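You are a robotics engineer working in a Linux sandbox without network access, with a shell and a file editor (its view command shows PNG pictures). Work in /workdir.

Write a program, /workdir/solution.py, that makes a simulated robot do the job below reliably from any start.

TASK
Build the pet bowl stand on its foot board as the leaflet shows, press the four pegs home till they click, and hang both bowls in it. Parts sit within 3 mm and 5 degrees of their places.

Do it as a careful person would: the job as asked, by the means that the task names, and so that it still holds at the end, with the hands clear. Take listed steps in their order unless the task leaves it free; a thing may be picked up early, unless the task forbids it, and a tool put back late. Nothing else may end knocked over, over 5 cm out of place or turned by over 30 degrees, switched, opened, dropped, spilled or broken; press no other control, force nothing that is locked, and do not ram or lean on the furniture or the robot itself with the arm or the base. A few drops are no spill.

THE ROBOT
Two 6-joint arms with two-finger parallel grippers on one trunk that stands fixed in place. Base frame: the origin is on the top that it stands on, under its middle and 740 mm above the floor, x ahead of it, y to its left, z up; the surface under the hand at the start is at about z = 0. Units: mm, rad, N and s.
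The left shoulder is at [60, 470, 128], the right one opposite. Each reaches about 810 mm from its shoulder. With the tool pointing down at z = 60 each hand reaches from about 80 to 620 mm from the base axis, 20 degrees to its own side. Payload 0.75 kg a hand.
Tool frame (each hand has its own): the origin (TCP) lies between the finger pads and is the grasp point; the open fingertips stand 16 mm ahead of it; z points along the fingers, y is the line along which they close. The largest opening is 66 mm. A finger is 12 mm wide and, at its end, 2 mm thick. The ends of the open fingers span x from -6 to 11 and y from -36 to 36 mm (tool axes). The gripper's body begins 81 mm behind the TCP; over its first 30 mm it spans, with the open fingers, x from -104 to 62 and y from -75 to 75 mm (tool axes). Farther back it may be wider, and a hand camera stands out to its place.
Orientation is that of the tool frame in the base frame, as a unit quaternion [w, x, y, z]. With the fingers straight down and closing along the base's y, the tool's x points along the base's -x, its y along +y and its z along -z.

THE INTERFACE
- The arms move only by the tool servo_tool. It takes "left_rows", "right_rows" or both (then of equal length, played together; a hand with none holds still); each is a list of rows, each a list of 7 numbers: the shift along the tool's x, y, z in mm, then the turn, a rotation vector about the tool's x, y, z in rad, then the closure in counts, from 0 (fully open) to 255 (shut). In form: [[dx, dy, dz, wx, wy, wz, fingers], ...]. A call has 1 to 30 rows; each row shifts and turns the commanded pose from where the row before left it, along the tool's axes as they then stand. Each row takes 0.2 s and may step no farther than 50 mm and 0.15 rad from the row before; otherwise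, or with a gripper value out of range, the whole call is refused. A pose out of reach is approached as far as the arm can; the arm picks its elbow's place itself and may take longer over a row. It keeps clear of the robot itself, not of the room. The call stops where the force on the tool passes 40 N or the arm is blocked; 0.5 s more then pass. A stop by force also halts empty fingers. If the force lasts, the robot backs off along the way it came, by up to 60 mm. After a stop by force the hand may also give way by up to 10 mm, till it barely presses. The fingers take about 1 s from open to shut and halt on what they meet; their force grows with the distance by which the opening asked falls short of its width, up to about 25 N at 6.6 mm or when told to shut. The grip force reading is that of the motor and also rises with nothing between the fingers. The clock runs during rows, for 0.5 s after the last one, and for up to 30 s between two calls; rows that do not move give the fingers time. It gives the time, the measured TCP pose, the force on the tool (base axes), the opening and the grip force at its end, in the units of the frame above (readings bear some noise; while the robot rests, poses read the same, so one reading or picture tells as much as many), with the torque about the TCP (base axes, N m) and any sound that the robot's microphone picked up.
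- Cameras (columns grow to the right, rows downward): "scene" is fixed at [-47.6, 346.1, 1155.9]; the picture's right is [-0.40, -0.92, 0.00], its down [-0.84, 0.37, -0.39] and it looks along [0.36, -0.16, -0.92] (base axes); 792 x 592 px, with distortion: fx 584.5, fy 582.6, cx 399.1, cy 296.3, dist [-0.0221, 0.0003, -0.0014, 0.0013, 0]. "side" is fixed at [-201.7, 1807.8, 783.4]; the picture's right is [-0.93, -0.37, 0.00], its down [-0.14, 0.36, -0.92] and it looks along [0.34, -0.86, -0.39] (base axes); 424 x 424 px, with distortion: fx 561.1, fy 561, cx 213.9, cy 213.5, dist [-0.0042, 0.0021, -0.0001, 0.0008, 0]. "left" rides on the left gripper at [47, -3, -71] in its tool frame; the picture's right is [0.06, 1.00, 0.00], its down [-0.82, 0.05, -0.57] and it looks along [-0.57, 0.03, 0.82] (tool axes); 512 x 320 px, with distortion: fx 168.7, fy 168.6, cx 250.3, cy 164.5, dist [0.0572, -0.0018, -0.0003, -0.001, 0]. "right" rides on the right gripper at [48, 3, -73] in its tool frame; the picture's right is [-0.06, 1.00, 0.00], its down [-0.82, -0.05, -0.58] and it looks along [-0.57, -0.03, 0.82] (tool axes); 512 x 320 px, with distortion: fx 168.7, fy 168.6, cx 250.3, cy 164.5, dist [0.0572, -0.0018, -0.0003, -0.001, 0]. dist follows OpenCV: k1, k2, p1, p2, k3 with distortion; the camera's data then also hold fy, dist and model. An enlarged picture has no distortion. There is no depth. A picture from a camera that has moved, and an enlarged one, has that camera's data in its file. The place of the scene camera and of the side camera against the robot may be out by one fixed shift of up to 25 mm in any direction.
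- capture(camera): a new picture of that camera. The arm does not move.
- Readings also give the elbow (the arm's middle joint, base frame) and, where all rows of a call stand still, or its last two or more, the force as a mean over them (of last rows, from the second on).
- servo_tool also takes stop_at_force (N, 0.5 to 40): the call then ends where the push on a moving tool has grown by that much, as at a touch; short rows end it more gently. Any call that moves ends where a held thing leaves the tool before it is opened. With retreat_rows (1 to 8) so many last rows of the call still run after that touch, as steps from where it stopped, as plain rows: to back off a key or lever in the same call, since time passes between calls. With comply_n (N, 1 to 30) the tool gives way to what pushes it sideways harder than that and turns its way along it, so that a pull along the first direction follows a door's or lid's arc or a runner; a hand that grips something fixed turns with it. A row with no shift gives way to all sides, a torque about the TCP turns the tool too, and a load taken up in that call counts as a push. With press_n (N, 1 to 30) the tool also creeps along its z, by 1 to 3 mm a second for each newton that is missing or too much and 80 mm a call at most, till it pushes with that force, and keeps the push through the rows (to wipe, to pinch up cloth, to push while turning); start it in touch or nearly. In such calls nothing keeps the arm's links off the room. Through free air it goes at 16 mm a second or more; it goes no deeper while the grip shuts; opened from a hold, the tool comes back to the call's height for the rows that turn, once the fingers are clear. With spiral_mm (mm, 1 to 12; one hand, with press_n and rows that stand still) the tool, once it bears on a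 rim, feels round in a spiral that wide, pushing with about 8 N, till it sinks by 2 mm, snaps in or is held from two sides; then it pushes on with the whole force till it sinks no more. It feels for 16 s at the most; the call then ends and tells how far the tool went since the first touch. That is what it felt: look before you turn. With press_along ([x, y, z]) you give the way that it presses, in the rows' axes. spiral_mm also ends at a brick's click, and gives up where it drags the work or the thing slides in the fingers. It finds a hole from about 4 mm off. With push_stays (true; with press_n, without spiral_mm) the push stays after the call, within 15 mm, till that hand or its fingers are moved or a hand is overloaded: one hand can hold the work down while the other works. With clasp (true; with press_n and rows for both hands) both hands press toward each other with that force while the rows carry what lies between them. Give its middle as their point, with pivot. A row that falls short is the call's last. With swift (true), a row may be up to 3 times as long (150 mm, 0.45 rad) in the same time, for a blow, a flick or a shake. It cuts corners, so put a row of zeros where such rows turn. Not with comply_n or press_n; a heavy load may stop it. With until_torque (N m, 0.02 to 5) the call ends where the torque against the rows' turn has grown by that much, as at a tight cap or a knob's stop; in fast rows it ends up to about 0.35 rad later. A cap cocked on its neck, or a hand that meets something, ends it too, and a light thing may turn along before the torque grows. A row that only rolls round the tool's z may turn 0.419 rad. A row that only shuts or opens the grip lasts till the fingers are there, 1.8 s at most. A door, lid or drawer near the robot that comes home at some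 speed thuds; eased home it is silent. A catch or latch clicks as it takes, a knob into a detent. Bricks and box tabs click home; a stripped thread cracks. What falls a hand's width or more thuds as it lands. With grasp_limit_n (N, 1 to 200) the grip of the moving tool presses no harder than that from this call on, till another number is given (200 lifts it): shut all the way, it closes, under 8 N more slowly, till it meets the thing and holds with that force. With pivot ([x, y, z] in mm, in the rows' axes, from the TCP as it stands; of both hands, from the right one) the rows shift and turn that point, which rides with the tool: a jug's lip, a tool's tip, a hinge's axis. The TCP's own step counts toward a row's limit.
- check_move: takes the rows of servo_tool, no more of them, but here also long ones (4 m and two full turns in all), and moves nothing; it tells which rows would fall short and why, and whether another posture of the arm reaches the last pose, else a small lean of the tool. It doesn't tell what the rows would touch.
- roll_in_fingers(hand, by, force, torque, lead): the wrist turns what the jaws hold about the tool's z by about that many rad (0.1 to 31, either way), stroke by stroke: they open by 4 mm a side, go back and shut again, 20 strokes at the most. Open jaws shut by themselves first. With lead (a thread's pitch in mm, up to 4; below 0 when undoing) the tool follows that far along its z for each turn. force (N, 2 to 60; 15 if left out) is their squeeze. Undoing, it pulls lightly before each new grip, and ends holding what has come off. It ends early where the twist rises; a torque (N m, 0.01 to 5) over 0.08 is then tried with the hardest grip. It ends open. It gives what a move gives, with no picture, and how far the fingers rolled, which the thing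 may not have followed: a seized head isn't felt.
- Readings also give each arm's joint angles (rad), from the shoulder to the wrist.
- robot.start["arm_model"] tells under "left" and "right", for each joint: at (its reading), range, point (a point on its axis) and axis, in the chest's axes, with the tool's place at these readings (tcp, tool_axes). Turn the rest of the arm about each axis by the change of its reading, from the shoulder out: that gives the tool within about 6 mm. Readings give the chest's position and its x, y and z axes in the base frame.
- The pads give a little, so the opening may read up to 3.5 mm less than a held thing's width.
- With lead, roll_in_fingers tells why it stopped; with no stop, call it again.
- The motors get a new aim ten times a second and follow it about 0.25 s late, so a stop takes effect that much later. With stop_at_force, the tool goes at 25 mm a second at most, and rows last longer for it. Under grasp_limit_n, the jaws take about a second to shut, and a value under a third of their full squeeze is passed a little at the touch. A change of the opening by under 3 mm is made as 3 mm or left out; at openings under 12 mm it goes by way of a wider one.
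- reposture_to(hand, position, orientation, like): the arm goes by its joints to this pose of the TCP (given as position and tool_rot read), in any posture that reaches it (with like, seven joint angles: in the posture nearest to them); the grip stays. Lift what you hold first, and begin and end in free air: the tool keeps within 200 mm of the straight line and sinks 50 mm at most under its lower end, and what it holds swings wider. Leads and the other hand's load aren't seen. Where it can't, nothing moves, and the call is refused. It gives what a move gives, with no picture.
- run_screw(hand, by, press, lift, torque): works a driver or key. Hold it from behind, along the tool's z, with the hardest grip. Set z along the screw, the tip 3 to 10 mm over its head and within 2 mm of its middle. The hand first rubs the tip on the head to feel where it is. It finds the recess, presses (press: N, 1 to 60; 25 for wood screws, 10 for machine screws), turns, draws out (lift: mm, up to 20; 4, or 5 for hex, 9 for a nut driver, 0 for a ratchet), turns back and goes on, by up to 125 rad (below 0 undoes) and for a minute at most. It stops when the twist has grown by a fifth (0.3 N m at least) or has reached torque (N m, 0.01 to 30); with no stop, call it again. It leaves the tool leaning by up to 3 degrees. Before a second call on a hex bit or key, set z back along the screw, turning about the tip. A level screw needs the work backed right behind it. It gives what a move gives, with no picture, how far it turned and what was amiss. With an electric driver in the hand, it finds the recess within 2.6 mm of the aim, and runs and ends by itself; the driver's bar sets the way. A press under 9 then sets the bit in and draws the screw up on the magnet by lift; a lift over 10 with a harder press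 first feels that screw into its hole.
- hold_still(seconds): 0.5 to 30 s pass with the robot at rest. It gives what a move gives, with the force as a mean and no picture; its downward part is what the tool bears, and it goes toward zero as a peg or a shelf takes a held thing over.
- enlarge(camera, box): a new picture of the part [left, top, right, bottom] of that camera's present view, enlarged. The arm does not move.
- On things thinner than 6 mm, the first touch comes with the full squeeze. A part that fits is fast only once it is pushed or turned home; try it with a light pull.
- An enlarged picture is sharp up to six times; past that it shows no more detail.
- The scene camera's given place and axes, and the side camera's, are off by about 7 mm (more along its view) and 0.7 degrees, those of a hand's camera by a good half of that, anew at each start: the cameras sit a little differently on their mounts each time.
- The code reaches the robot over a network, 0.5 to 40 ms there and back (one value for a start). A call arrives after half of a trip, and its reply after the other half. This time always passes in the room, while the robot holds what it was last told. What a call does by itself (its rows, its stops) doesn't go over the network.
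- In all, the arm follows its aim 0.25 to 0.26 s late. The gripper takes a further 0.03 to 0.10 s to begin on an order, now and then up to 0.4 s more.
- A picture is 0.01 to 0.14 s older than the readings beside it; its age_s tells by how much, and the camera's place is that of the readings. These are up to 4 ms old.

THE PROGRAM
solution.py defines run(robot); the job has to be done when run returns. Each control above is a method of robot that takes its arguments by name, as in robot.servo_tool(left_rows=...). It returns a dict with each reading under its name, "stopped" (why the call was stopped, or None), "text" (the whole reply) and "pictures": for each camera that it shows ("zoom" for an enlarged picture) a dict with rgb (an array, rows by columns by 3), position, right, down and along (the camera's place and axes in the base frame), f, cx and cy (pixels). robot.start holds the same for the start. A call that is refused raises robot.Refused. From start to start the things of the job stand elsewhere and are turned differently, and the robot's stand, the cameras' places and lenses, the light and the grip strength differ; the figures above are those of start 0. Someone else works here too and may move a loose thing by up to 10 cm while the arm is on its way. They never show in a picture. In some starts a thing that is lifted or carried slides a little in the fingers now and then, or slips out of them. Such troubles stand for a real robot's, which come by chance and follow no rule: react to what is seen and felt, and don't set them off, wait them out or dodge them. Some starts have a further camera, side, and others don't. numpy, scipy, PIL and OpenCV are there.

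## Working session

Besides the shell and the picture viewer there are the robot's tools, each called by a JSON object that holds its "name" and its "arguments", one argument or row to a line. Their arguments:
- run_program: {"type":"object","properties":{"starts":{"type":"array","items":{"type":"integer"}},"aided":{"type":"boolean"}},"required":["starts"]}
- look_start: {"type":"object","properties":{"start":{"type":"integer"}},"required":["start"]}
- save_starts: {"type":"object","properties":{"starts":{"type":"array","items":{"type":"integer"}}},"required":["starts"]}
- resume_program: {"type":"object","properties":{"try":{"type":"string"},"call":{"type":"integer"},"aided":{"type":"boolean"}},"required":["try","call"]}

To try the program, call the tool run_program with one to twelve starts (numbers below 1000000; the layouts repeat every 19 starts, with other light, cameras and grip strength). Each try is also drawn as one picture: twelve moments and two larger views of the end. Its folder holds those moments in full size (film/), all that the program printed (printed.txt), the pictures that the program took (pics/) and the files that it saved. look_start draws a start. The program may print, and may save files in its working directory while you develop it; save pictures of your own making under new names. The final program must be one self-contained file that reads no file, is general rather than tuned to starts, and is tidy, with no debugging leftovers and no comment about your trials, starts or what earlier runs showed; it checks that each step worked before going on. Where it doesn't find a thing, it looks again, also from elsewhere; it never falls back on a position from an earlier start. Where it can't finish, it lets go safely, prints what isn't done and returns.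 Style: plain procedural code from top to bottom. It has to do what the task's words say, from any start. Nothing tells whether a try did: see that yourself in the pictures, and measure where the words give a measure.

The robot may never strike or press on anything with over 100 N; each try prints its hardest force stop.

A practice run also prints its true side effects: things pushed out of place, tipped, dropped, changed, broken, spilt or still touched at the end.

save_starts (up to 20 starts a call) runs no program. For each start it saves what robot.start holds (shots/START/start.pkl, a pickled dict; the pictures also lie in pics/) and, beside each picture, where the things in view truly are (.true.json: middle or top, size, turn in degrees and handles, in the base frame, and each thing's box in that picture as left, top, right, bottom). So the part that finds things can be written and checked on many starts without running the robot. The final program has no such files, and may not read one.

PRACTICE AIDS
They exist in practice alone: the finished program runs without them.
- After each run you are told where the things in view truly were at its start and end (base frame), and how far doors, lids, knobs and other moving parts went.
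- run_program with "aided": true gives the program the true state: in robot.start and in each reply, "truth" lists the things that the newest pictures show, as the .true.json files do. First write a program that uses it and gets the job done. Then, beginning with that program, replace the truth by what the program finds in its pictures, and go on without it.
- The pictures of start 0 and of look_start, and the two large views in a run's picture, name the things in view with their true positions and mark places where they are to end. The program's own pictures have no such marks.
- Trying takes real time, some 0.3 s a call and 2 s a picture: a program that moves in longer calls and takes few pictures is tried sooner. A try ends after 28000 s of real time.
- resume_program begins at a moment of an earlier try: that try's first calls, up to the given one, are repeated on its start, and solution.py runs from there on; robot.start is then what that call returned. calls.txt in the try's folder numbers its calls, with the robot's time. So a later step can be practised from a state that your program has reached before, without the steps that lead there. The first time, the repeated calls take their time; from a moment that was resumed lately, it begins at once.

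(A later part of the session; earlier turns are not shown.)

{"name": "run_program", "arguments": {
  "starts": [8]
}}

```text
start 8: the program ran to its end; ended at 32 s after 37 calls; force stops 0; side effects: none; picture: runs/003_start8/film.png
truly, at the start (base frame, mm): foot board middle [335.0, 217.0, 12.0], turned -87.0 degrees; stand leg middle [165.0, -91.0, 15.0], turned -151.0 degrees; stand leg middle [204.0, -242.0, 15.0], turned -136.0 degrees; stand leg middle [365.0, -243.0, 15.0], turned -147.0 degrees; stand leg middle [437.0, -210.0, 15.0], turned -169.0 degrees; long rail middle [139.0, 224.0, 14.0], turned -67.0 degrees; end rail middle [151.0, 637.0, 14.0], turned -6.0 degrees; long rail middle [505.0, 205.0, 14.0], turned -90.0 degrees; end rail middle [518.0, 702.0, 14.0], turned -27.0 degrees; narrow cross rail middle [566.0, -306.0, 10.0], turned 55.0 degrees; two-hole stand top middle [371.0, 513.0, 7.0], turned -3.0 degrees; steel pet bowl middle [369.0, -56.0, 20.0], turned -173.0 degrees; steel pet bowl middle [648.0, -115.0, 20.0], turned -74.0 degrees; dark peg middle [466.0, 116.0, 7.0], turned -2.0 degrees; dark peg middle [683.0, 479.0, 7.0], turned 18.0 degrees; dark peg middle [543.0, 26.0, 7.0], turned 15.0 degrees
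truly, at the end (base frame, mm): foot board middle [335.0, 217.0, 12.0], turned -87.0 degrees; stand leg middle [165.0, -91.0, 15.0], turned -151.0 degrees; stand leg middle [204.0, -242.0, 15.0], turned -136.0 degrees; stand leg middle [365.0, -243.0, 15.0], turned -147.0 degrees; stand leg middle [437.0, -210.0, 15.0], turned -169.0 degrees; long rail middle [139.0, 224.0, 14.0], turned -67.0 degrees; end rail middle [151.0, 637.0, 14.0], turned -6.0 degrees; long rail middle [505.0, 205.0, 14.0], turned -90.0 degrees; end rail middle [518.0, 702.0, 14.0], turned -27.0 degrees; narrow cross rail middle [566.0, -306.0, 10.0], turned 55.0 degrees; two-hole stand top middle [371.0, 513.0, 7.0], turned -3.0 degrees; steel pet bowl middle [369.0, -56.0, 20.0], turned -173.0 degrees; steel pet bowl middle [648.0, -115.0, 20.0], turned -74.0 degrees; dark peg middle [466.0, 116.0, 7.0], turned -2.0 degrees; dark peg middle [683.0, 479.0, 7.0], turned 18.0 degrees; dark peg middle [543.0, 26.0, 7.0], turned 15.0 degrees
13.4] [-1.03  0.8   0.  ] [4.2, 5.0, 0.8] [0.916, 0.386, 0.0, 1.422, 0.002, 1.356, 0.915] None [] 0.34
up2 18.2 [336.5, -109.4, 113.5] [-1.15  0.92  0.  ] [2.7, 3.1, -1.2] [0.916, 0.386, 0.0, 1.422, 0.002, 1.36, 0.915] None [] 0.35
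up2 18.9 [336.0, -110.3, 113.6] [-1.37  1.15  0.  ] [0.5, 0.1, -2.9] [0.916, 0.386, 0.0, 1.422, 0.002, 1.365, 0.915] None [] 0.56
up2 19.6 [335.1, -111.1, 113.9] [-1.6   1.26  0.  ] [-0.2, 0.5, -3.1] [0.916, 0.386, 0.0, 1.422, 0.002, 1.372, 0.915] None [] 0.35
up2 20.3 [335.1, -111.4, 115.5] [-1.72  1.37  0.  ] [-3.0, -1.8, -4.7] [0.916, 0.384, 0.0, 1.417, 0.002, 1.379, 0.915] None [] 0.35
up2 21.0 [334.9, -111.7, 116.2] [-1.83  1.49  0.  ] [-1.2, -2.3, -5.0] [0.916, 0.384, 0.0, 1.415, 0.002, 1.382, 0.915] None [] 0.35
dn2 21.7 [335.0, -111.6, 116.9] [-1.83  1.37  0.  ] [0.2, 0.6, -2.6] [0.916, 0.384, 0.0, 1.414, 0.002, 1.384, 0.915] None [] 0.34
dn2 22.4 [335.7, -110.8, 117.1] [-1.49  1.15  0.  ] [1.7, 3.0, -1.5] [0.916, 0.384, 0.0, 1.414, 0.002, 1.379, 0.915] None [] 0.38
dn2 23.1 [336.6, -109.8, 117.1] [-1.26  1.03  0.  ] [4.5, 5.5, 1.3] [0.916, 0.384, 0.0, 1.414, 0.002, 1.374, 0.915] None [] 0.35
dn2 23.9 [336.9, -109.4, 116.3] [-1.15  0.92  0.  ] [6.3, 7.6, 2.2] [0.916, 0.384, 0.0, 1.417, 0.002, 1.367, 0.915] None [] 0.36
dn2 24.6 [337.3, -108.9, 116.0] [-0.92  0.8   0.  ] [5.4, 7.0, 2.2] [0.916, 0.382, 0.0, 1.417, 0.002, 1.361, 0.915] None [] 0.63
dn2 25.3 [336.9, -109.4, 113.5] [-0.92  0.8   0.  ] [6.2, 6.6, 2.0] [0.915, 0.382, 0.0, 1.426, 0.002, 1.353, 0.915] None [] 0.38
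x+150 27.0 [484.2, -109.5, 118.0] [-0.46  0.57  0.  ] [-13.4, -10.8, -3.3] [0.703, 0.824, 0.0, 0.648, 0.002, 1.682, 0.703] None [] 0.86
x-150 28.7 [339.6, -109.8, 108.6] [-1.37  1.26  0.  ] [7.1, 9.1, 0.6] [0.909, 0.4, 0.0, 1.417, 0.002, 1.358, 0.908] None [] 0.87
roll 30.4 [337.2, -109.7, 108.5] [ -1.75   0.7  -33.86] [6.4, 8.2, 0.9] [0.915, 0.394, 0.0, 1.426, 0.002, 1.354, 1.504] None [] 0.86
roll 32.1 [337.4, -110.8, 108.1] [-1.6   1.15 -0.57] [5.1, 6.1, -0.5] [0.915, 0.394, 0.0, 1.428, -0.002, 1.354, 0.923] None [] 1.06
{'stopped': None, 'text': 'right hand would fall short: row 1, 2 (row 1: joint 5 at its end (1 is at the shoulder); short by 1.0 mm and 0.506 rad; another posture of the arm reaches the last pose)', 'right hand would fall short': 'row 1, 2 (row 1: joint 5 at its end (1 is at the shoulder); short by 1.0 mm and 0.506 rad; another posture of the arm reaches the last pose)', 'pictures': {}}
taken ['stopped', 'text', 'taken', 'pictures']
```

```bash
cd /workdir; cat runs/003_start8/printed.txt | cut -c1-700; ls runs/003_start8/pics | wc -l
```

```text
/workdir/runs/003_start8 2 <class '__main__.Robot'> ['Refused', 'start']
s 0.0 [337.7, -107.3, 216.8] [-0.69  0.46  0.  ] [-0.6, 0.6, -0.2] [0.918, 0.36, 0.0, 1.117, 0.0, 1.682, 0.916] None ['scene', 'right', 'left', 'side'] 0.04
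zero 0.8 [337.6, -107.4, 216.9] [-0.69  0.57  0.  ] [-3.1, -3.5, -2.5] [0.918, 0.36, 0.0, 1.117, 0.0, 1.682, 0.916] None [] 0.41
t: 0.8
left_position: [309.0, 172.2, 280.3]
left_tool_rot: [-0.004, 0.0, 1.0, 0.003]
left_contact_force: [0.1, -1.6, -0.3]
left_mean force: [0.15, -0.28, 0.04]
left_moment: [-0.02, -0.07, 0.02]
left_gripper_width: 66.0
left_grip_force: 0.1
left_joint angles: [0.873, 0.124, 0.0, 1.239, 0.005, 1.787, 0.873]
left_elbow: [122.1, 395.9, 418.0]
right_position: [337.6, -107.4, 216.9]
right_tool_rot: [-0.005, 0.0, 1.0, -0.006]
right_contact_force: [-3.1, -3.5, -2.5]
right_mean force: [-2.55, -2.85, -1.84]
right_moment: [0.1, -0.16, 0.01]
right_gripper_width: 66.0
right_grip_force: 0.0
right_joint angles: [0.918, 0.36, 0.0, 1.117, 0.0, 1.682, 0.916]
right_elbow: [158.2, -342.0, 388.0]
right joints allow a turn about the tool's z of: [2.094, -3.84]
chest position: [-0.1, 0.1, 128.0]
chest axes: [[1.0, 0.0, 0.0], [0.0, 1.0, 0.0], [0.0, 0.0, 1.0]]
zero 1.5 [337.6, -107.4, 216.9] [-0.69  0.57  0.  ] [-3.2, -4.3, -2.0] [0.918, 0.36, 0.0, 1.115, 0.0, 1.682, 0.916] None [] 0.35
down100 2.8 [338.0, -107.8, 124.8] [-0.11  0.11 -0.11] [1.2, 1.8, 3.7] [0.916, 0.368, 0.0, 1.41, 0.0, 1.367, 0.916] None [] 0.66
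zero 4.3 [337.9, -108.0, 123.7] [-0.11  0.11 -0.11] [0.6, 1.1, 3.8] [0.916, 0.368, 0.0, 1.414, 0.002, 1.363, 0.916] None [] 0.71
hold 6.8 [337.6, -108.2, 122.9] [-0.23  0.23 -0.11] [1.3, 0.3, 2.3] [0.916, 0.37, 0.0, 1.415, 0.002, 1.363, 0.916] None [] 1.08
y+1 7.5 [337.9, -108.5, 122.2] [-0.34  0.23 -0.11] [-1.7, -3.8, 0.3] [0.916, 0.37, 0.0, 1.415, 0.002, 1.361, 0.916] None [] 0.69
y+1 8.2 [337.6, -108.3, 121.0] [-0.46  0.34 -0.11] [-4.3, -6.1, -1.0] [0.916, 0.374, 0.0, 1.415, 0.002, 1.363, 0.916] None [] 0.34
y+1 8.9 [337.2, -108.0, 119.9] [-0.46  0.46  0.  ] [-5.0, -8.6, -1.5] [0.916, 0.377, 0.0, 1.415, 0.002, 1.363, 0.916] None [] 0.35
y+1 9.6 [336.8, -107.2, 119.4] [-0.57  0.46  0.  ] [-6.1, -9.1, -2.3] [0.918, 0.379, 0.0, 1.412, 0.002, 1.363, 0.918] None [] 0.33
y+1 10.3 [336.4, -106.1, 118.8] [-0.57  0.46  0.  ] [-6.3, -9.4, -2.4] [0.922, 0.382, 0.0, 1.408, 0.002, 1.365, 0.92] None [] 0.36
y+1 11.1 [337.1, -104.8, 119.6] [-0.57  0.46  0.  ] [-5.7, -8.3, -2.3] [0.922, 0.386, 0.0, 1.401, 0.002, 1.368, 0.92] None [] 0.37
y-1 11.8 [337.1, -104.6, 119.6] [-0.57  0.46  0.  ] [-4.0, -5.3, -0.2] [0.922, 0.386, 0.0, 1.4, 0.002, 1.37, 0.92] None [] 0.37
y-1 12.5 [337.1, -104.6, 119.6] [-0.57  0.46  0.  ] [-0.9, -0.4, 0.3] [0.922, 0.386, 0.0, 1.4, 0.002, 1.37, 0.92] None [] 0.37
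y-1 13.2 [337.1, -104.6, 119.5] [-0.57  0.46  0.  ] [0.1, 1.0, 1.6] [0.922, 0.386, 0.0, 1.4, 0.002, 1.368, 0.92] None [] 0.62
y-1 13.9 [337.2, -104.6, 119.2] [-0.57  0.46  0.  ] [3.2, 4.4, 3.6] [0.922, 0.386, 0.0, 1.401, 0.002, 1.367, 0.92] None [] 0.35
y-1 14.6 [337.3, -105.5, 118.7] [-0.57  0.46  0.  ] [3.4, 4.5, 2.7] [0.92, 0.386, 0.0, 1.403, 0.002, 1.367, 0.918] None [] 0.34
y-1 15.3 [337.4, -106.4, 117.7] [-0.69  0.57  0.  ] [2.9, 4.7, 3.6] [0.918, 0.386, 0.0, 1.407, 0.002, 1.365, 0.916] None [] 0.32
y-1 16.0 [336.9, -107.7, 116.2] [-0.92  0.8   0.  ] [4.2, 5.5, 2.9] [0.918, 0.386, 0.0, 1.412, 0.002, 1.365, 0.916] None [] 0.34
y-1 16.7 [336.9, -108.8, 114.1] [-1.03  0.8   0.  ] [4.9, 7.3, 1.1] [0.916, 0.386, 0.0, 1.419, 0.002, 1.36, 0.915] None [] 0.35
up2 17.4 [336.9, -108.8, 113.4] [-1.03  0.8   0.  ] [4.2, 5.0, 0.8] [0.916, 0.386, 0.0, 1.422, 0.002, 1.356, 0.915] None [] 0.34
up2 18.2 [336.5, -109.4, 113.5] [-1.15  0.92  0.  ] [2.7, 3.1, -1.2] [0.916, 0.386, 0.0, 1.422, 0.002, 1.36, 0.915] None [] 0.35
up2 18.9 [336.0, -110.3, 113.6] [-1.37  1.15  0.  ] [0.5, 0.1, -2.9] [0.916, 0.386, 0.0, 1.422, 0.002, 1.365, 0.915] None [] 0.56
up2 19.6 [335.1, -111.1, 113.9] [-1.6   1.26  0.  ] [-0.2, 0.5, -3.1] [0.916, 0.386, 0.0, 1.422, 0.002, 1.372, 0.915] None [] 0.35
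up2 20.3 [335.1, -111.4, 115.5] [-1.72  1.37  0.  ] [-3.0, -1.8, -4.7] [0.916, 0.384, 0.0, 1.417, 0.002, 1.379, 0.915] None [] 0.35
up2 21.0 [334.9, -111.7, 116.2] [-1.83  1.49  0.  ] [-1.2, -2.3, -5.0] [0.916, 0.384, 0.0, 1.415, 0.002, 1.382, 0.915] None [] 0.35
dn2 21.7 [335.0, -111.6, 116.9] [-1.83  1.37  0.  ] [0.2, 0.6, -2.6] [0.916, 0.384, 0.0, 1.414, 0.002, 1.384, 0.915] None [] 0.34
dn2 22.4 [335.7, -110.8, 117.1] [-1.49  1.15  0.  ] [1.7, 3.0, -1.5] [0.916, 0.384, 0.0, 1.414, 0.002, 1.379, 0.915] None [] 0.38
dn2 23.1 [336.6, -109.8, 117.1] [-1.26  1.03  0.  ] [4.5, 5.5, 1.3] [0.916, 0.384, 0.0, 1.414, 0.002, 1.374, 0.915] None [] 0.35
dn2 23.9 [336.9, -109.4, 116.3] [-1.15  0.92  0.  ] [6.3, 7.6, 2.2] [0.916, 0.384, 0.0, 1.417, 0.002, 1.367, 0.915] None [] 0.36
dn2 24.6 [337.3, -108.9, 116.0] [-0.92  0.8   0.  ] [5.4, 7.0, 2.2] [0.916, 0.382, 0.0, 1.417, 0.002, 1.361, 0.915] None [] 0.63
dn2 25.3 [336.9, -109.4, 113.5] [-0.92  0.8   0.  ] [6.2, 6.6, 2.0] [0.915, 0.382, 0.0, 1.426, 0.002, 1.353, 0.915] None [] 0.38
x+150 27.0 [484.2, -109.5, 118.0] [-0.46  0.57  0.  ] [-13.4, -10.8, -3.3] [0.703, 0.824, 0.0, 0.648, 0.002, 1.682, 0.703] None [] 0.86
x-150 28.7 [339.6, -109.8, 108.6] [-1.37  1.26  0.  ] [7.1, 9.1, 0.6] [0.909, 0.4, 0.0, 1.417, 0.002, 1.358, 0.908] None [] 0.87
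roll 30.4 [337.2, -109.7, 108.5] [ -1.75   0.7  -33.86] [6.4, 8.2, 0.9] [0.915, 0.394, 0.0, 1.426, 0.002, 1.354, 1.504] None [] 0.86
roll 32.1 [337.4, -110.8, 108.1] [-1.6   1.15 -0.57] [5.1, 6.1, -0.5] [0.915, 0.394, 0.0, 1.428, -0.002, 1.354, 0.923] None [] 1.06
{'stopped': None, 'text': 'right hand would fall short: row 1, 2 (row 1: joint 5 at its end (1 is at the shoulder); short by 1.0 mm and 0.506 rad; another posture of the arm reaches the last pose)', 'right hand would fall short': 'row 1, 2 (row 1: joint 5 at its end (1 is at the shoulder); short by 1.0 mm and 0.506 rad; another posture of the arm reaches the last pose)', 'pictures': {}}
taken ['stopped', 'text', 'taken', 'pictures']
10
```

```bash
cd /workdir; mkdir -p src; cat > src/a_kin.py <<'E'
import numpy as np
import cv2
from scipy.spatial.transform import Rotation

# ---------------------------------------------------------------- poses

EX, EY, EZ = np.eye(3)


def unit(v):
    v = np.asarray(v, float)
    return v / np.linalg.norm(v)


def rot(v):
    return cv2.Rodrigues(np.asarray(v, float))[0]


def rotvec(R):
    return Rotation.from_matrix(R[:3, :3]).as_rotvec()


def pose(p=(0, 0, 0), R=None):
    T = np.eye(4)
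    T[:3, 3] = p
    if R is not None:
        T[:3, :3] = R
    return T


def inv(T):
    return pose(-T[:3, :3].T @ T[:3, 3], T[:3, :3].T)


def apply(T, pts):
    return np.asarray(pts, float) @ T[:3, :3].T + T[:3, 3]


def wrap(a):
    return (a + np.pi) % (2 * np.pi) - np.pi


def blend(A, B, s):
    return pose(A[:3, 3] + s * (B[:3, 3] - A[:3, 3]), A[:3, :3] @ rot(s * rotvec(inv(A) @ B)))


def gap(A, B):
    """Distance (mm) and angle (degrees) between two poses."""
    c = (np.trace(A[:3, :3].T @ B[:3, :3]) - 1) / 2
    return np.linalg.norm(A[:3, 3] - B[:3, 3]), np.degrees(np.arccos(np.clip(c, -1, 1)))


# ---------------------------------------------------------------- the arms

SHOULDER = {'left': np.array([60., 470, 128]), 'right': np.array([60., -470, 128])}
SIDE = {'left': -1, 'right': 1}
UPPER, CRANK, FORE, HAND = 305.9, 0.1959, 300.0, 199.7
Q_MIN = np.array([-3.054, -1.815, 0.035, -3.054, -1.833, -3.054])
Q_MAX = np.array([3.054, 1.222, 3.107, 3.054, 2.199, 3.054])


def arm_frames(hand, q):
    """Tool pose, and a point on and the direction of each joint's axis."""
    s, base = SIDE[hand], SHOULDER[hand]
    R1 = rot(EZ * s * q[0])
    elbow = base + R1 @ rot(EY * (q[1] + CRANK)) @ EZ * UPPER
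    R3 = R1 @ rot(EY * (q[1] + q[2]))
    wrist = elbow + R3[:, 2] * FORE
    R4 = R3 @ rot(EZ * s * q[3])
    R6 = R4 @ rot(EY * q[4]) @ rot(EZ * s * q[5])
    points = np.array([base, base, elbow, wrist, wrist, wrist])
    axes = np.array([s * EZ, R1[:, 1], R1[:, 1], s * R3[:, 2], R4[:, 1], s * R6[:, 2]])
    return pose(wrist + R6[:, 2] * HAND, R6), points, axes


def fk(hand, q):
    return arm_frames(hand, q)[0]


def jacobian(hand, q):
    T, points, axes = arm_frames(hand, q)
    return np.vstack([np.cross(axes, T[:3, 3] - points).T, axes.T])


def ik(hand, T, near=None):
    """Joint angles for a tool pose (elbow up), or None if it is too far."""
    s = SIDE[hand]
    w = T[:3, 3] - T[:3, 2] * HAND - SHOULDER[hand]
    r, d = np.hypot(w[0], w[1]), np.linalg.norm(w)
    if d > UPPER + FORE - 0.01 or d < 20:
        return None
    turn = np.arctan2(w[1], w[0])
    bend = np.arccos((d * d - UPPER ** 2 - FORE ** 2) / (2 * UPPER * FORE))
    lean = np.arctan2(r, w[2]) - np.arctan2(FORE * np.sin(bend), UPPER + FORE * np.cos(bend))
    M = (rot(EZ * turn) @ rot(EY * (lean + bend))).T @ T[:3, :3]
    a, b, c = np.arctan2(M[1, 2], M[0, 2]), np.arccos(np.clip(M[2, 2], -1, 1)), np.arctan2(M[2, 1], -M[2, 0])
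    q = np.array([s * turn, lean - CRANK, bend + CRANK, s * a, b, s * c])
    if near is not None:
        if near[4] < 0:
            q[3:] = q[3] + np.pi, -b, q[5] + np.pi
        for j in (0, 3, 5):
            q[j] = near[j] + wrap(q[j] - near[j])
    return q


def read_pose(reply, hand):
    w, x, y, z = reply[hand + '_tool_rot']
    return pose(reply[hand + '_position'], Rotation.from_quat([x, y, z, w]).as_matrix())


def read_joints(reply, hand):
    return np.delete(np.array(reply[hand + '_joint angles'], float), 2)
E
cat > tmp/t.py <<'E'
import sys,pickle,json; sys.path.insert(0,'src')
from a_kin import *
np.set_printoptions(precision=3,suppress=True,linewidth=200)
E=[]
for s in range(19):
    d=pickle.load(open(f'shots/{s}/start.pkl','rb'))
    for h in('left','right'):
        q=read_joints(d,h); T=read_pose(d,h)
        E.append(np.r_[fk(h,q)[:3,3]-T[:3,3], ik(h,T,q)-q])
print(np.mean(E,0),np.std(E,0))
for s in range(19):
    th={}
    for c in('scene','left','right','side'):
        for t in json.load(open(f'shots/{s}/pics/000_{c}.true.json'))['things']:
            th[(t['name'],tuple(t['centre']))]=t
    g={}
    for (n,c),t in th.items(): g.setdefault(n.split()[-1] if 'rail' not in n else n.split()[0],[]).append('%d,%d,%d'%(c[0],c[1],t['yaw'])+('^' if 'peg' in n and t['tilt']<40 else ''))
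    print(s,' | '.join(k+' '+' '.join(v) for k,v in sorted(g.items())))
E
python3 tmp/t.py
```

```text
[-0.132 -0.023 -0.036 -0.    -0.     0.    -0.    -0.001  0.001] [0.236 0.242 0.356 0.001 0.001 0.002 0.001 0.002 0.001]
0 board 242,259,8 | bowl 285,-64,17 557,-112,-99 | end 192,694,-135 616,666,-11 | leg 148,-167,-148 264,-237,175 366,-225,175 451,-144,-173 | long 468,215,-88 505,205,-90 | narrow 574,-297,-122 | peg 626,483,62 351,69,24 489,5,-50 | top 334,531,4
1 board 204,-27,96 | bowl 124,-301,-8 527,-297,-90 | end 171,365,-106 397,425,0 | leg 295,-280,-171 297,-448,168 367,-396,-177 430,-364,-172 | long 459,-28,-93 416,-5,-87 | narrow 580,-448,-178 | peg 517,123,-75^ 614,285,-11 343,17,112 | top 395,300,0
2 board 287,66,-92 | bowl 268,-216,-98 437,-222,-91 | end 285,549,-119 123,313,-55 | leg 242,-405,-176 303,-394,-165 374,-398,-167 479,-368,-148 | long 424,18,-84 505,55,-90 | narrow 584,-296,-52 | peg 421,230,74 490,230,96 540,222,-167 | top 379,384,2
3 board 343,19,-89 | bowl 99,-173,-169 348,-250,-10 | end 429,470,158 558,459,-118 | leg 229,-383,-176 320,-448,-170 371,-455,-172 429,-414,-171 | long 456,-114,-89 496,2,-91 | narrow 522,-346,49 | peg 602,331,-6 576,-245,17 542,-162,-102 | top 395,300,0
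4 board 283,-15,91 | bowl 274,-275,-92 455,-271,-95 | end 265,493,-93 490,487,158 | leg 210,-451,179 302,-460,-168 362,-436,-159 447,-461,-136 | long 434,-14,-80 501,19,-87 | narrow 625,-447,0 | peg 555,165,16 440,-178,133 579,-319,-42 | top 397,295,-2
5 board 331,104,-88 | bowl 283,-164,-92 448,-174,-93 | end 177,212,-86 460,596,6 | leg 166,-271,-156 285,-354,-145 376,-321,-172 431,-334,-177 | long 455,105,-90 500,104,-88 | narrow 638,-230,75 | peg 544,183,-87^ 506,-67,94 486,283,41 | top 441,423,0
6 board 262,124,93 | bowl 214,-157,-89 401,-177,-89 | end 476,543,6 308,602,10 | leg 137,-301,179 235,-297,157 341,-330,-155 432,-332,-148 | long 431,137,-78 511,74,-89 | narrow 632,-251,71 | peg 556,-108,39 537,286,51 418,-57,70 | top 395,400,0
7 board 158,231,31 | bowl 259,-30,-99 499,-65,-96 | end 268,645,156 421,628,-1 | leg 134,-141,178 218,-193,-154 303,-206,173 389,-120,177 | long 457,207,-98 386,154,-88 | narrow 340,-330,-27 | peg 392,363,76 535,61,-76 561,406,41 | top 360,508,-2
8 board 335,217,-87 | bowl 369,-56,-173 648,-115,-74 | end 151,637,-6 518,702,-27 | leg 165,-91,-151 204,-242,-136 365,-243,-147 437,-210,-169 | long 139,224,-67 505,205,-90 | narrow 566,-306,55 | peg 466,116,-2 683,479,18 543,26,15 | top 371,513,-3
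9 board 169,216,15 | bowl 171,-85,-111 410,-116,-89 | end 402,565,-175 382,646,146 | leg 177,-307,-151 263,-301,-170 312,-254,-170 369,-286,-178 | long 407,188,-89 448,189,-89 | narrow 515,-256,162 | peg 500,253,-93^ 498,209,-93^ 380,-7,144 | top 350,448,-1
10 board 318,69,-91 | bowl 96,-171,163 624,-336,17 | end 350,506,-43 521,522,-107 | leg 256,-312,-176 318,-331,-173 370,-382,-172 380,-232,-178 | long 438,102,-87 490,47,-89 | narrow 489,-206,60 | peg 538,179,-66 559,291,-99 525,232,135 | top 346,350,-3
11 board 250,32,174 | bowl 194,-257,113 461,-270,-85 | end 316,434,173 276,513,-16 | leg 240,-459,-157 308,-452,-161 379,-444,-174 438,-458,-172 | long 456,17,-91 501,58,-87 | narrow 564,-444,-150 | peg 553,77,-89^ 557,165,-3 591,-258,127 | top 401,297,-1
12 board 338,109,-92 | bowl 151,-35,83 399,-167,-87 | end 385,529,174 536,558,74 | leg 182,-301,-140 279,-266,-161 376,-335,-160 465,-308,172 | long 468,123,-93 505,105,-90 | narrow 528,-157,64 | peg 540,-71,179 638,-135,-73 653,-229,-51 | top 381,397,0
13 board 322,14,-91 | bowl 216,-252,-5 414,-253,1 | end 611,410,-121 270,497,27 | leg 220,-430,175 303,-463,-161 371,-415,-159 456,-401,-178 | long 452,-35,-92 504,-4,-84 | narrow 576,-428,93 | peg 553,-210,27 539,170,49 464,186,142 | top 334,324,-1
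14 board 316,190,-92 | bowl 301,-71,-83 457,-69,-90 | end 140,257,-44 444,713,-24 | leg 156,-125,160 288,-213,-170 351,-252,-175 426,-206,-154 | long 463,173,-86 505,205,-90 | narrow 500,-331,1 | peg 451,397,-101 517,388,-78 508,-229,-104 | top 404,529,0
15 board 196,74,-94 | bowl 296,-225,-91 455,-215,-90 | end 218,522,115 540,530,138 | leg 143,-231,-151 247,-396,-176 366,-406,174 441,-367,-162 | long 469,108,-94 412,-128,0 | narrow 605,-338,166 | peg 351,19,67 374,124,78 675,-224,-13 | top 395,350,0
16 board 321,114,-95 | bowl 275,-164,-86 480,-177,-86 | end 181,357,-95 493,568,74 | leg 145,-233,-152 278,-343,175 370,-356,178 438,-326,179 | long 452,91,-88 493,131,-88 | narrow 613,-334,51 | peg 539,273,-79 505,-69,-129 558,83,-90^ | top 386,408,179
17 board 285,89,-89 | bowl 299,-169,-86 566,-280,-2 | end 280,512,1 362,570,-163 | leg 143,-241,158 293,-341,176 383,-326,-170 453,-319,-173 | long 435,111,93 502,105,-95 | narrow 462,-132,87 | peg 570,359,-91 541,-16,118 415,-128,-38 | top 334,388,-3
18 board 202,110,-70 | bowl 166,-170,90 475,-152,-84 | end 184,391,-97 342,581,-163 | leg 203,-318,-163 275,-332,-152 338,-216,-171 436,-325,178 | long 461,90,-91 503,102,-89 | narrow 621,-273,89 | peg 385,-52,-68 372,44,154 560,240,38 | top 395,400,0
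```

```bash
cd /workdir; cat > src/x_base.py <<'E'

import pickle, time
S = {}
LOG = []
def setup(robot):
    S['robot'] = robot
    S['now'] = robot.start
    S['cmd'] = {h: read_pose(robot.start, h) for h in SIDE}
    S['grip'] = {h: 0 for h in SIDE}
def down(x, y, z, yaw=0., tilt=0., tiltdir=None):
    R = rot(EZ * np.radians(yaw)) @ np.diag([-1., 1, -1])
    if tiltdir is None: R = R @ rot(-EY * np.radians(tilt))
    else: R = rot(-np.cross(EZ, [np.cos(np.radians(tiltdir)), np.sin(np.radians(tiltdir)), 0]) * np.radians(tilt)) @ R
    return pose((x, y, z), R)
def play(hand, poses, tag='', **kw):
    for i in range(0, len(poses), 30):
        rows = []
        for T in poses[i:i + 30]:
            D = inv(S['cmd'][hand]) @ T
            rows.append([*map(float, D[:3, 3]), *map(float, rotvec(D)), S['grip'][hand]])
            S['cmd'][hand] = T
        r = S['robot'].servo_tool(**{hand + '_rows': rows}, **kw)
        S['now'] = r
        LOG.append(dict(tag=tag, hand=hand, cmd=S['cmd'][hand].copy(), r={k: v for k, v in r.items() if k != 'pictures'}))
        if r['stopped']: print('STOPPED', tag, r['stopped'], r['text'])
    return r
def line(hand, T, step=30, ang=6, tag='', rest=0, **kw):
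    A = S['cmd'][hand]
    d, a = gap(A, T)
    n = int(max(1, np.ceil(d / step), np.ceil(a / ang)))
    return play(hand, [blend(A, T, (i + 1) / n) for i in range(n)] + [T] * rest, tag, **kw)
def jmove(hand, T, tag='', rest=0):
    q0 = ik(hand, S['cmd'][hand], read_joints(S['now'], hand))
    q1 = ik(hand, T) if T.shape == (4, 4) else T
    n = 1
    while True:
        P = [fk(hand, q0 + (q1 - q0) * i / n) for i in range(n + 1)]
        if all(g[0] < 40 and g[1] < 8 for g in map(gap, P, P[1:])): break
        n += 1
    return play(hand, P[1:] + [P[-1]] * rest, tag)
PICS = []
def shot(cam, box=None, tag=''):
    r = S['robot'].capture(camera=cam) if box is None else S['robot'].enlarge(camera=cam, box=[int(v) for v in box])
    p = r['pictures'][cam if box is None else 'zoom']
    PICS.append(dict(tag=tag, cam=cam, box=box, p=p, now={k: v for k, v in S['now'].items() if k not in ('pictures',)}, truth=r.get('truth')))
    return p
def proj(p, X):
    d = np.asarray(X, float) - p['position']
    return np.array([p['cx'] + p['f'] * (d @ p['right']) / (d @ p['along']), p['cy'] + p['f'] * (d @ p['down']) / (d @ p['along'])])
def zoom_at(cam, p, X, k=6, tag=''):
    u, v = proj(p, X); H, W = p['rgb'].shape[:2]
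    w, h = W / k, H / k
    l, t = np.clip(u - w / 2, 0, W - w), np.clip(v - h / 2, 0, H - h)
    return shot(cam, (l, t, l + w, t + h), tag)
def dump():
    pickle.dump((LOG, PICS), open('log.pkl', 'wb'))
E
cat > tmp/e.py <<'E'
def run(robot):
    setup(robot)
    t0=time.time()
    rng=np.random.default_rng(0)
    h='left'
    for i,(x,y,z,yaw,tilt) in enumerate([(300,217,200,0,0),(335,300,170,-90,0),(335,130,170,90,0),(270,360,140,0,0),(270,75,140,0,0),(400,75,140,-90,0),(400,360,140,-130,0),(300,217,150,0,-25),(300,217,150,-40,25),(330,513,170,0,0),(330,513,140,60,-20)]):
        jmove(h,down(x,y,z,yaw,tilt),'view%d'%i,rest=2)
        t=time.time(); p=shot('left',tag='view%d'%i); print('cap',time.time()-t)
        if i in(3,5):
            t=time.time(); zoom_at('left',p,(x,y,24),4,tag='mortise'); print('zoom',time.time()-t)
    jmove(h,down(300,300,200),'id')
    for k in range(24):
        T=down(300,300,200)@pose(rng.normal(0,4,3),rot(rng.normal(0,0.015,3)))
        line(h,T,tag='idL')
    h='right'
    jmove(h,down(300,-200,200),'id')
    for k in range(16):
        T=down(300,-200,200)@pose(rng.normal(0,4,3),rot(rng.normal(0,0.015,3)))
        line(h,T,tag='idR')
    # legs from the top end
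    for i,(x,y,z,yaw,tilt) in enumerate([(165,-60,70,-60,0),(185,-50,70,-61,-20),(165,-120,70,119,-20),(215,-110,70,-151,-25),(120,-70,70,29,-25)]):
        jmove(h,down(x,y,z+60,yaw,tilt),'legview')
        line(h,down(x,y,z,yaw,tilt),rest=2,tag='legview')
        p=shot('right',tag='leg%d'%i)
        zoom_at('right',p,(165,-91,15),2,tag='legz%d'%i)
        line(h,down(x,y,z+80,yaw,tilt))
    jmove(h,down(150,-700,300,0,0),'park')
    jmove('left',down(-100,650,300,90,0),'park')
    t=time.time(); p=shot('scene',tag='scene'); print('cap',time.time()-t)
    for th in robot.start['truth']:
        t=time.time(); zoom_at('scene',p,th['centre'],6 if th['size'][0]<200 else 2.6,tag=th['name']); print('zoom',time.time()-t)
    dump()
E
cat src/a_kin.py src/x_base.py tmp/e.py > solution.py
```

```text
(no output)
```

{"name": "run_program", "arguments": {
  "starts": [8],
  "aided": true
}}

```text
start 8: the program ran to its end; ended at 108 s after 110 calls; force stops 0; side effects: none; picture: runs/004_start8/film.png
truly, at the start (base frame, mm): foot board middle [335.0, 217.0, 12.0], turned -87.0 degrees; stand leg middle [165.0, -91.0, 15.0], turned -151.0 degrees; stand leg middle [204.0, -242.0, 15.0], turned -136.0 degrees; stand leg middle [365.0, -243.0, 15.0], turned -147.0 degrees; stand leg middle [437.0, -210.0, 15.0], turned -169.0 degrees; long rail middle [139.0, 224.0, 14.0], turned -67.0 degrees; end rail middle [151.0, 637.0, 14.0], turned -6.0 degrees; long rail middle [505.0, 205.0, 14.0], turned -90.0 degrees; end rail middle [518.0, 702.0, 14.0], turned -27.0 degrees; narrow cross rail middle [566.0, -306.0, 10.0], turned 55.0 degrees; two-hole stand top middle [371.0, 513.0, 7.0], turned -3.0 degrees; steel pet bowl middle [369.0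, -56.0, 20.0], turned -173.0 degrees; steel pet bowl middle [648.0, -115.0, 20.0], turned -74.0 degrees; dark peg middle [466.0, 116.0, 7.0], turned -2.0 degrees; dark peg middle [683.0, 479.0, 7.0], turned 18.0 degrees; dark peg middle [543.0, 26.0, 7.0], turned 15.0 degrees
truly, at the end (base frame, mm): foot board middle [335.0, 217.0, 12.0], turned -87.0 degrees; stand leg middle [165.0, -91.0, 15.0], turned -151.0 degrees; stand leg middle [204.0, -242.0, 15.0], turned -136.0 degrees; stand leg middle [365.0, -243.0, 15.0], turned -147.0 degrees; stand leg middle [437.0, -210.0, 15.0], turned -169.0 degrees; long rail middle [139.0, 224.0, 14.0], turned -67.0 degrees; end rail middle [151.0, 637.0, 14.0], turned -6.0 degrees; long rail middle [505.0, 205.0, 14.0], turned -90.0 degrees; end rail middle [518.0, 702.0, 14.0], turned -27.0 degrees; narrow cross rail middle [566.0, -306.0, 10.0], turned 55.0 degrees; two-hole stand top middle [371.0, 513.0, 7.0], turned -3.0 degrees; steel pet bowl middle [369.0, -56.0, 20.0], turned -173.0 degrees; steel pet bowl middle [648.0, -115.0, 20.0], turned -74.0 degrees; dark peg middle [466.0, 116.0, 7.0], turned -2.0 degrees; dark peg middle [683.0, 479.0, 7.0], turned 18.0 degrees; dark peg middle [543.0, 26.0, 7.0], turned 15.0 degrees
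cap 0.35373854637145996
cap 0.4623737335205078
cap 0.5947134494781494
cap 0.35513949394226074
zoom 0.2690105438232422
cap 0.5670609474182129
cap 0.4597029685974121
zoom 0.32553577423095703
cap 0.789618730545044
cap 0.4284377098083496
cap 0.6468141078948975
cap 0.439542293548584
cap 0.685438871383667
cap 1.071251392364502
zoom 0.8913817405700684
zoom 0.6675388813018799
zoom 0.8324484825134277
zoom 0.7510828971862793
zoom 0.7899227142333984
zoom 0.7935082912445068
zoom 0.7990319728851318
zoom 0.8399679660797119
zoom 0.6943874359130859
zoom 0.6611819267272949
zoom 0.7822580337524414
zoom 0.7699830532073975
zoom 0.6760649681091309
zoom 0.83406662940979
zoom 0.6867120265960693
zoom 0.7686371803283691
```

```bash
cd /workdir; cat > src/tools.py <<'E'
import pickle, numpy as np, cv2
from PIL import Image
np.set_printoptions(precision=2,suppress=True,linewidth=200)
def mosaic(ims,cols,path,size=None,labels=None):
    if size is None: size=(ims[0].shape[1],ims[0].shape[0])
    w,h=size; rows=(len(ims)+cols-1)//cols
    M=np.zeros((rows*h,cols*w,3),np.uint8)
    for i,im in enumerate(ims):
        s=min(w/im.shape[1],h/im.shape[0]); im=cv2.resize(np.ascontiguousarray(im),(int(im.shape[1]*s),int(im.shape[0]*s)),interpolation=cv2.INTER_AREA if s<1 else cv2.INTER_CUBIC)
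        if labels: cv2.putText(im,str(labels[i]),(4,14),0,0.5,(255,0,255),1)
        M[i//cols*h:i//cols*h+im.shape[0],i%cols*w:i%cols*w+im.shape[1]]=im
    Image.fromarray(M).save(path)
E
cat > tmp/t.py <<'E'
import sys; sys.path.insert(0,'src')
from a_kin import *
from tools import *
LOG,PICS=pickle.load(open('runs/004_start8/log.pkl','rb'))
H=[p for p in PICS if p['cam']!='scene']
mosaic([p['p']['rgb'] for p in H[:12]],3,'tmp/a.png',labels=[p['tag'] for p in H])
mosaic([p['p']['rgb'] for p in H[13:]],3,'tmp/b.png',labels=[p['tag'] for p in H[13:]])
print(H[4]['p']['rgb'].shape,H[4]['p']['f'])
A=[];B=[]
for l in LOG:
    h=l['hand'];r=l['r']; q0=read_joints(r,h); q=ik(h,read_pose(r,h),q0); qc=ik(h,l['cmd'],q0)
    J=jacobian(h,q); tau=-J.T@np.r_[np.array(r[h+'_contact_force'])/1000,r[h+'_moment']]
    A.append((qc-q)*1000);B.append(tau)
    if l['tag'] in('idL',) or l['tag'].startswith('view'): print(l['tag'],np.round((qc-q)*1000,1),tau,(l['cmd']-read_pose(r,h))[:3,3])
A=np.array(A);B=np.array(B)
for j in range(6):
    c=np.polyfit(A[:,j],B[:,j],1); print(j,c*[1000,1],np.std(B[:,j]-np.polyval(c,A[:,j])),np.std(B[:,j]),A[:,j].min(),A[:,j].max())
E
python3 tmp/t.py
```

```text
(320, 512, 3) 681.0
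view0 [ -2.8 -18.2   2.5  -0.5  -1.3  -2.8] [ 0.19 -0.02  2.42  0.06  1.44 -0.03] [-0.3  1.9  5.6]
view1 [  0.3 -13.3   0.   -6.1   3.6   1.6] [-0.22  0.37  2.81 -0.09  1.5  -0.01] [-0.5  1.6  4.3]
view2 [  0.   14.2 -12.4   1.3  10.1  -0.1] [ 0.22 -0.72 -2.62  0.04 -1.44  0.01] [ 0.7 -1.3 -2.5]
view3 [ 2.2 -9.  -0.3 -8.6  2.2  4.8] [-0.08 -0.2   1.81 -0.13  1.05 -0.03] [0.1 1.2 2.2]
view4 [-1.2  8.3 -3.8  2.5  3.6 -3.6] [-0.51 -0.85 -2.73 -0.3  -1.45  0.03] [ 0.2 -0.3 -2.6]
view5 [-2.  10.5 -7.2 -1.4  4.9 -4.8] [-0.14 -1.77 -3.39 -0.07 -2.15 -0.04] [ 1.4  0.4 -3.3]
view6 [ -0.5 -20.3   0.1  -9.5  -1.4   1.3] [-0.17 -0.03  2.29 -0.05  1.32  0.03] [0.7 1.9 7.2]
view7 [ 0.9  9.9 -3.6  3.9  4.6  2.3] [-0.36 -0.32 -1.93  0.23 -0.96 -0.  ] [-0.4 -1.  -2.1]
view8 [ -3.3 -18.1   8.4   6.7  -6.6 -20.8] [ 0.29 -0.09  2.33  0.11  1.24 -0.07] [-1.   1.3  3.7]
view9 [ 10.3  -7.6 -17.  -15.5   5.8  11.8] [-0.26 -0.6  -0.62 -0.17  0.28 -0.02] [3.  0.7 7. ]
view10 [  7.9   8.8 -16.5 -15.2   8.3  18.6] [-0.27 -0.28 -1.94  0.25 -0.77  0.01] [2.3 1.6 1.2]
idL [  1.5 -15.    5.6  -8.1  -4.6  -4.9] [ 0.23 -0.06  2.11  0.09  1.14 -0.  ] [-0.5   1.77  2.74]
idL [  1.7 -13.    0.6  -8.4   9.4  -0.1] [ 0.05 -0.19  1.92 -0.02  1.62 -0.01] [-1.72  2.69  3.61]
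idL [ -5.4  17.3 -13.3   0.5   5.2  -4.7] [ 0.03 -0.64 -2.61  0.04 -1.21  0.02] [ 3.6  -0.68 -1.22]
idL [ -6.1 -16.3   6.5   2.   -5.9  -5.5] [-0.15  0.2   2.49 -0.1   1.26 -0.04] [-0.45  1.97  2.81]
idL [  1.4   3.8 -12.3  -6.4   9.6   0.7] [-0.26 -0.87 -1.65 -0.22 -0.25 -0.  ] [ 1.49 -0.02  2.57]
idL [ -1.9  15.8 -11.5  -2.5  -1.1  -5. ] [-0.22 -0.21 -2.11 -0.07 -1.49 -0.02] [ 3.94 -1.44 -1.26]
idL [-0.2 -4.3  4.3 -2.3 -4.3 -6.6] [ 0.26  0.2   1.73  0.09  0.77 -0.02] [-0.08  0.68 -0.04]
idL [ 1.2 -1.7 -5.5 -2.9 11.4 -3.8] [ 0.18 -0.6  -0.7   0.12  0.17 -0.02] [-0.78  0.83  2.14]
idL [  4.2 -12.7   1.7 -10.4   3.6   1.5] [0.21 0.13 2.14 0.15 1.06 0.03] [-1.11  1.86  3.17]
idL [-6.5  6.7 -8.1 -0.7 -7.5 -2.4] [-0.04 -0.53 -1.95  0.01 -1.16  0.03] [ 4.35 -0.52  0.48]
idL [  1.5  19.6 -14.7  -2.4   7.8  -2.3] [ 0.44 -0.65 -2.26  0.33 -1.04  0.04] [ 2.65 -1.88 -1.46]
idL [  2.3 -13.3   0.9  -8.8  12.4  -1.2] [-0.07 -0.02  2.31 -0.09  1.77 -0.03] [-2.23  2.98  3.67]
idL [ 1.1  0.3 -0.7 -2.6 -0.1 -0.6] [0.21 0.16 1.23 0.18 0.43 0.03] [0.28 0.03 0.11]
idL [ -8.7 -12.7 -10.    3.    8.7  -6.9] [-0.38 -0.98 -0.36 -0.22  0.68  0.02] [0.9  1.71 6.65]
idL [-2.8 -0.4 -9.8 -2.8 -3.8 -7.7] [-0.28 -0.92 -1.63 -0.09 -0.71 -0.  ] [ 3.31 -0.58  3.08]
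idL [  3.4   0.7 -14.2  -9.4  12.3   0.9] [-0.01 -0.7  -1.4  -0.03 -0.19  0.03] [1.25 0.2  4.03]
idL [  4.9  16.7 -14.7  -8.9  11.2   2.8] [ 0.07 -0.23 -1.86  0.01 -0.78  0.01] [ 2.16 -1.14 -0.54]
idL [ 1.7 15.9  1.7 -5.2 -2.2  3.2] [ 0.27  0.76  0.78  0.17 -0.2   0.03] [ 1.26 -0.3  -5.19]
idL [ -3.9  19.  -15.4  -2.5  11.2  -2.7] [-0.21 -0.57 -2.5  -0.13 -1.09 -0.02] [ 3.2  -0.15 -1.07]
idL [-0.1  4.   1.1 -1.  -1.1 -1.5] [0.08 0.22 1.3  0.09 0.42 0.01] [ 0.32  0.07 -1.48]
idL [ 3.3 -8.8 -4.7 -9.1 10.3  3.8] [ 0.09 -0.21  0.96  0.1   1.02  0.05] [-0.75  1.58  4.  ]
idL [ -2.2   8.9 -15.   -7.3   1.9  -1.5] [ 0.01 -0.6  -1.99 -0.07 -1.06 -0.01] [ 4.29 -0.47  1.87]
idL [-4.3 -8.6  3.8 -1.5  7.  -3.3] [ 0.17  0.2   2.16  0.1   1.55 -0.03] [-1.53  2.89  1.36]
idL [ -3.5  14.5 -11.3  -6.1  -2.1  -0.5] [-0.15 -0.68 -2.32 -0.13 -1.33  0.01] [ 4.66 -0.39 -0.96]
0 [ 7.19 -0.02] 0.23219555970387587 0.23412582662181233 -8.675035493678429 14.074629971511321
1 [ 4.01 -0.31] 0.75515832016802 0.7573672270109186 -37.07943617589293 20.547975455351807
2 [190.05   0.66] 1.145870767403871 2.063597853737753 -25.448823014060373 11.939923071210723
3 [ 0.25 -0.01] 0.16008112223341803 0.16009015538695048 -16.74150600591018 15.291762684219279
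4 [-33.23   0.13] 1.0775331207559187 1.0967611464242661 -10.127170874066449 12.397260718124414
5 [ 1.37 -0.  ] 0.023924987037349327 0.025432264344920224 -20.831358090126262 18.61838898843171
```

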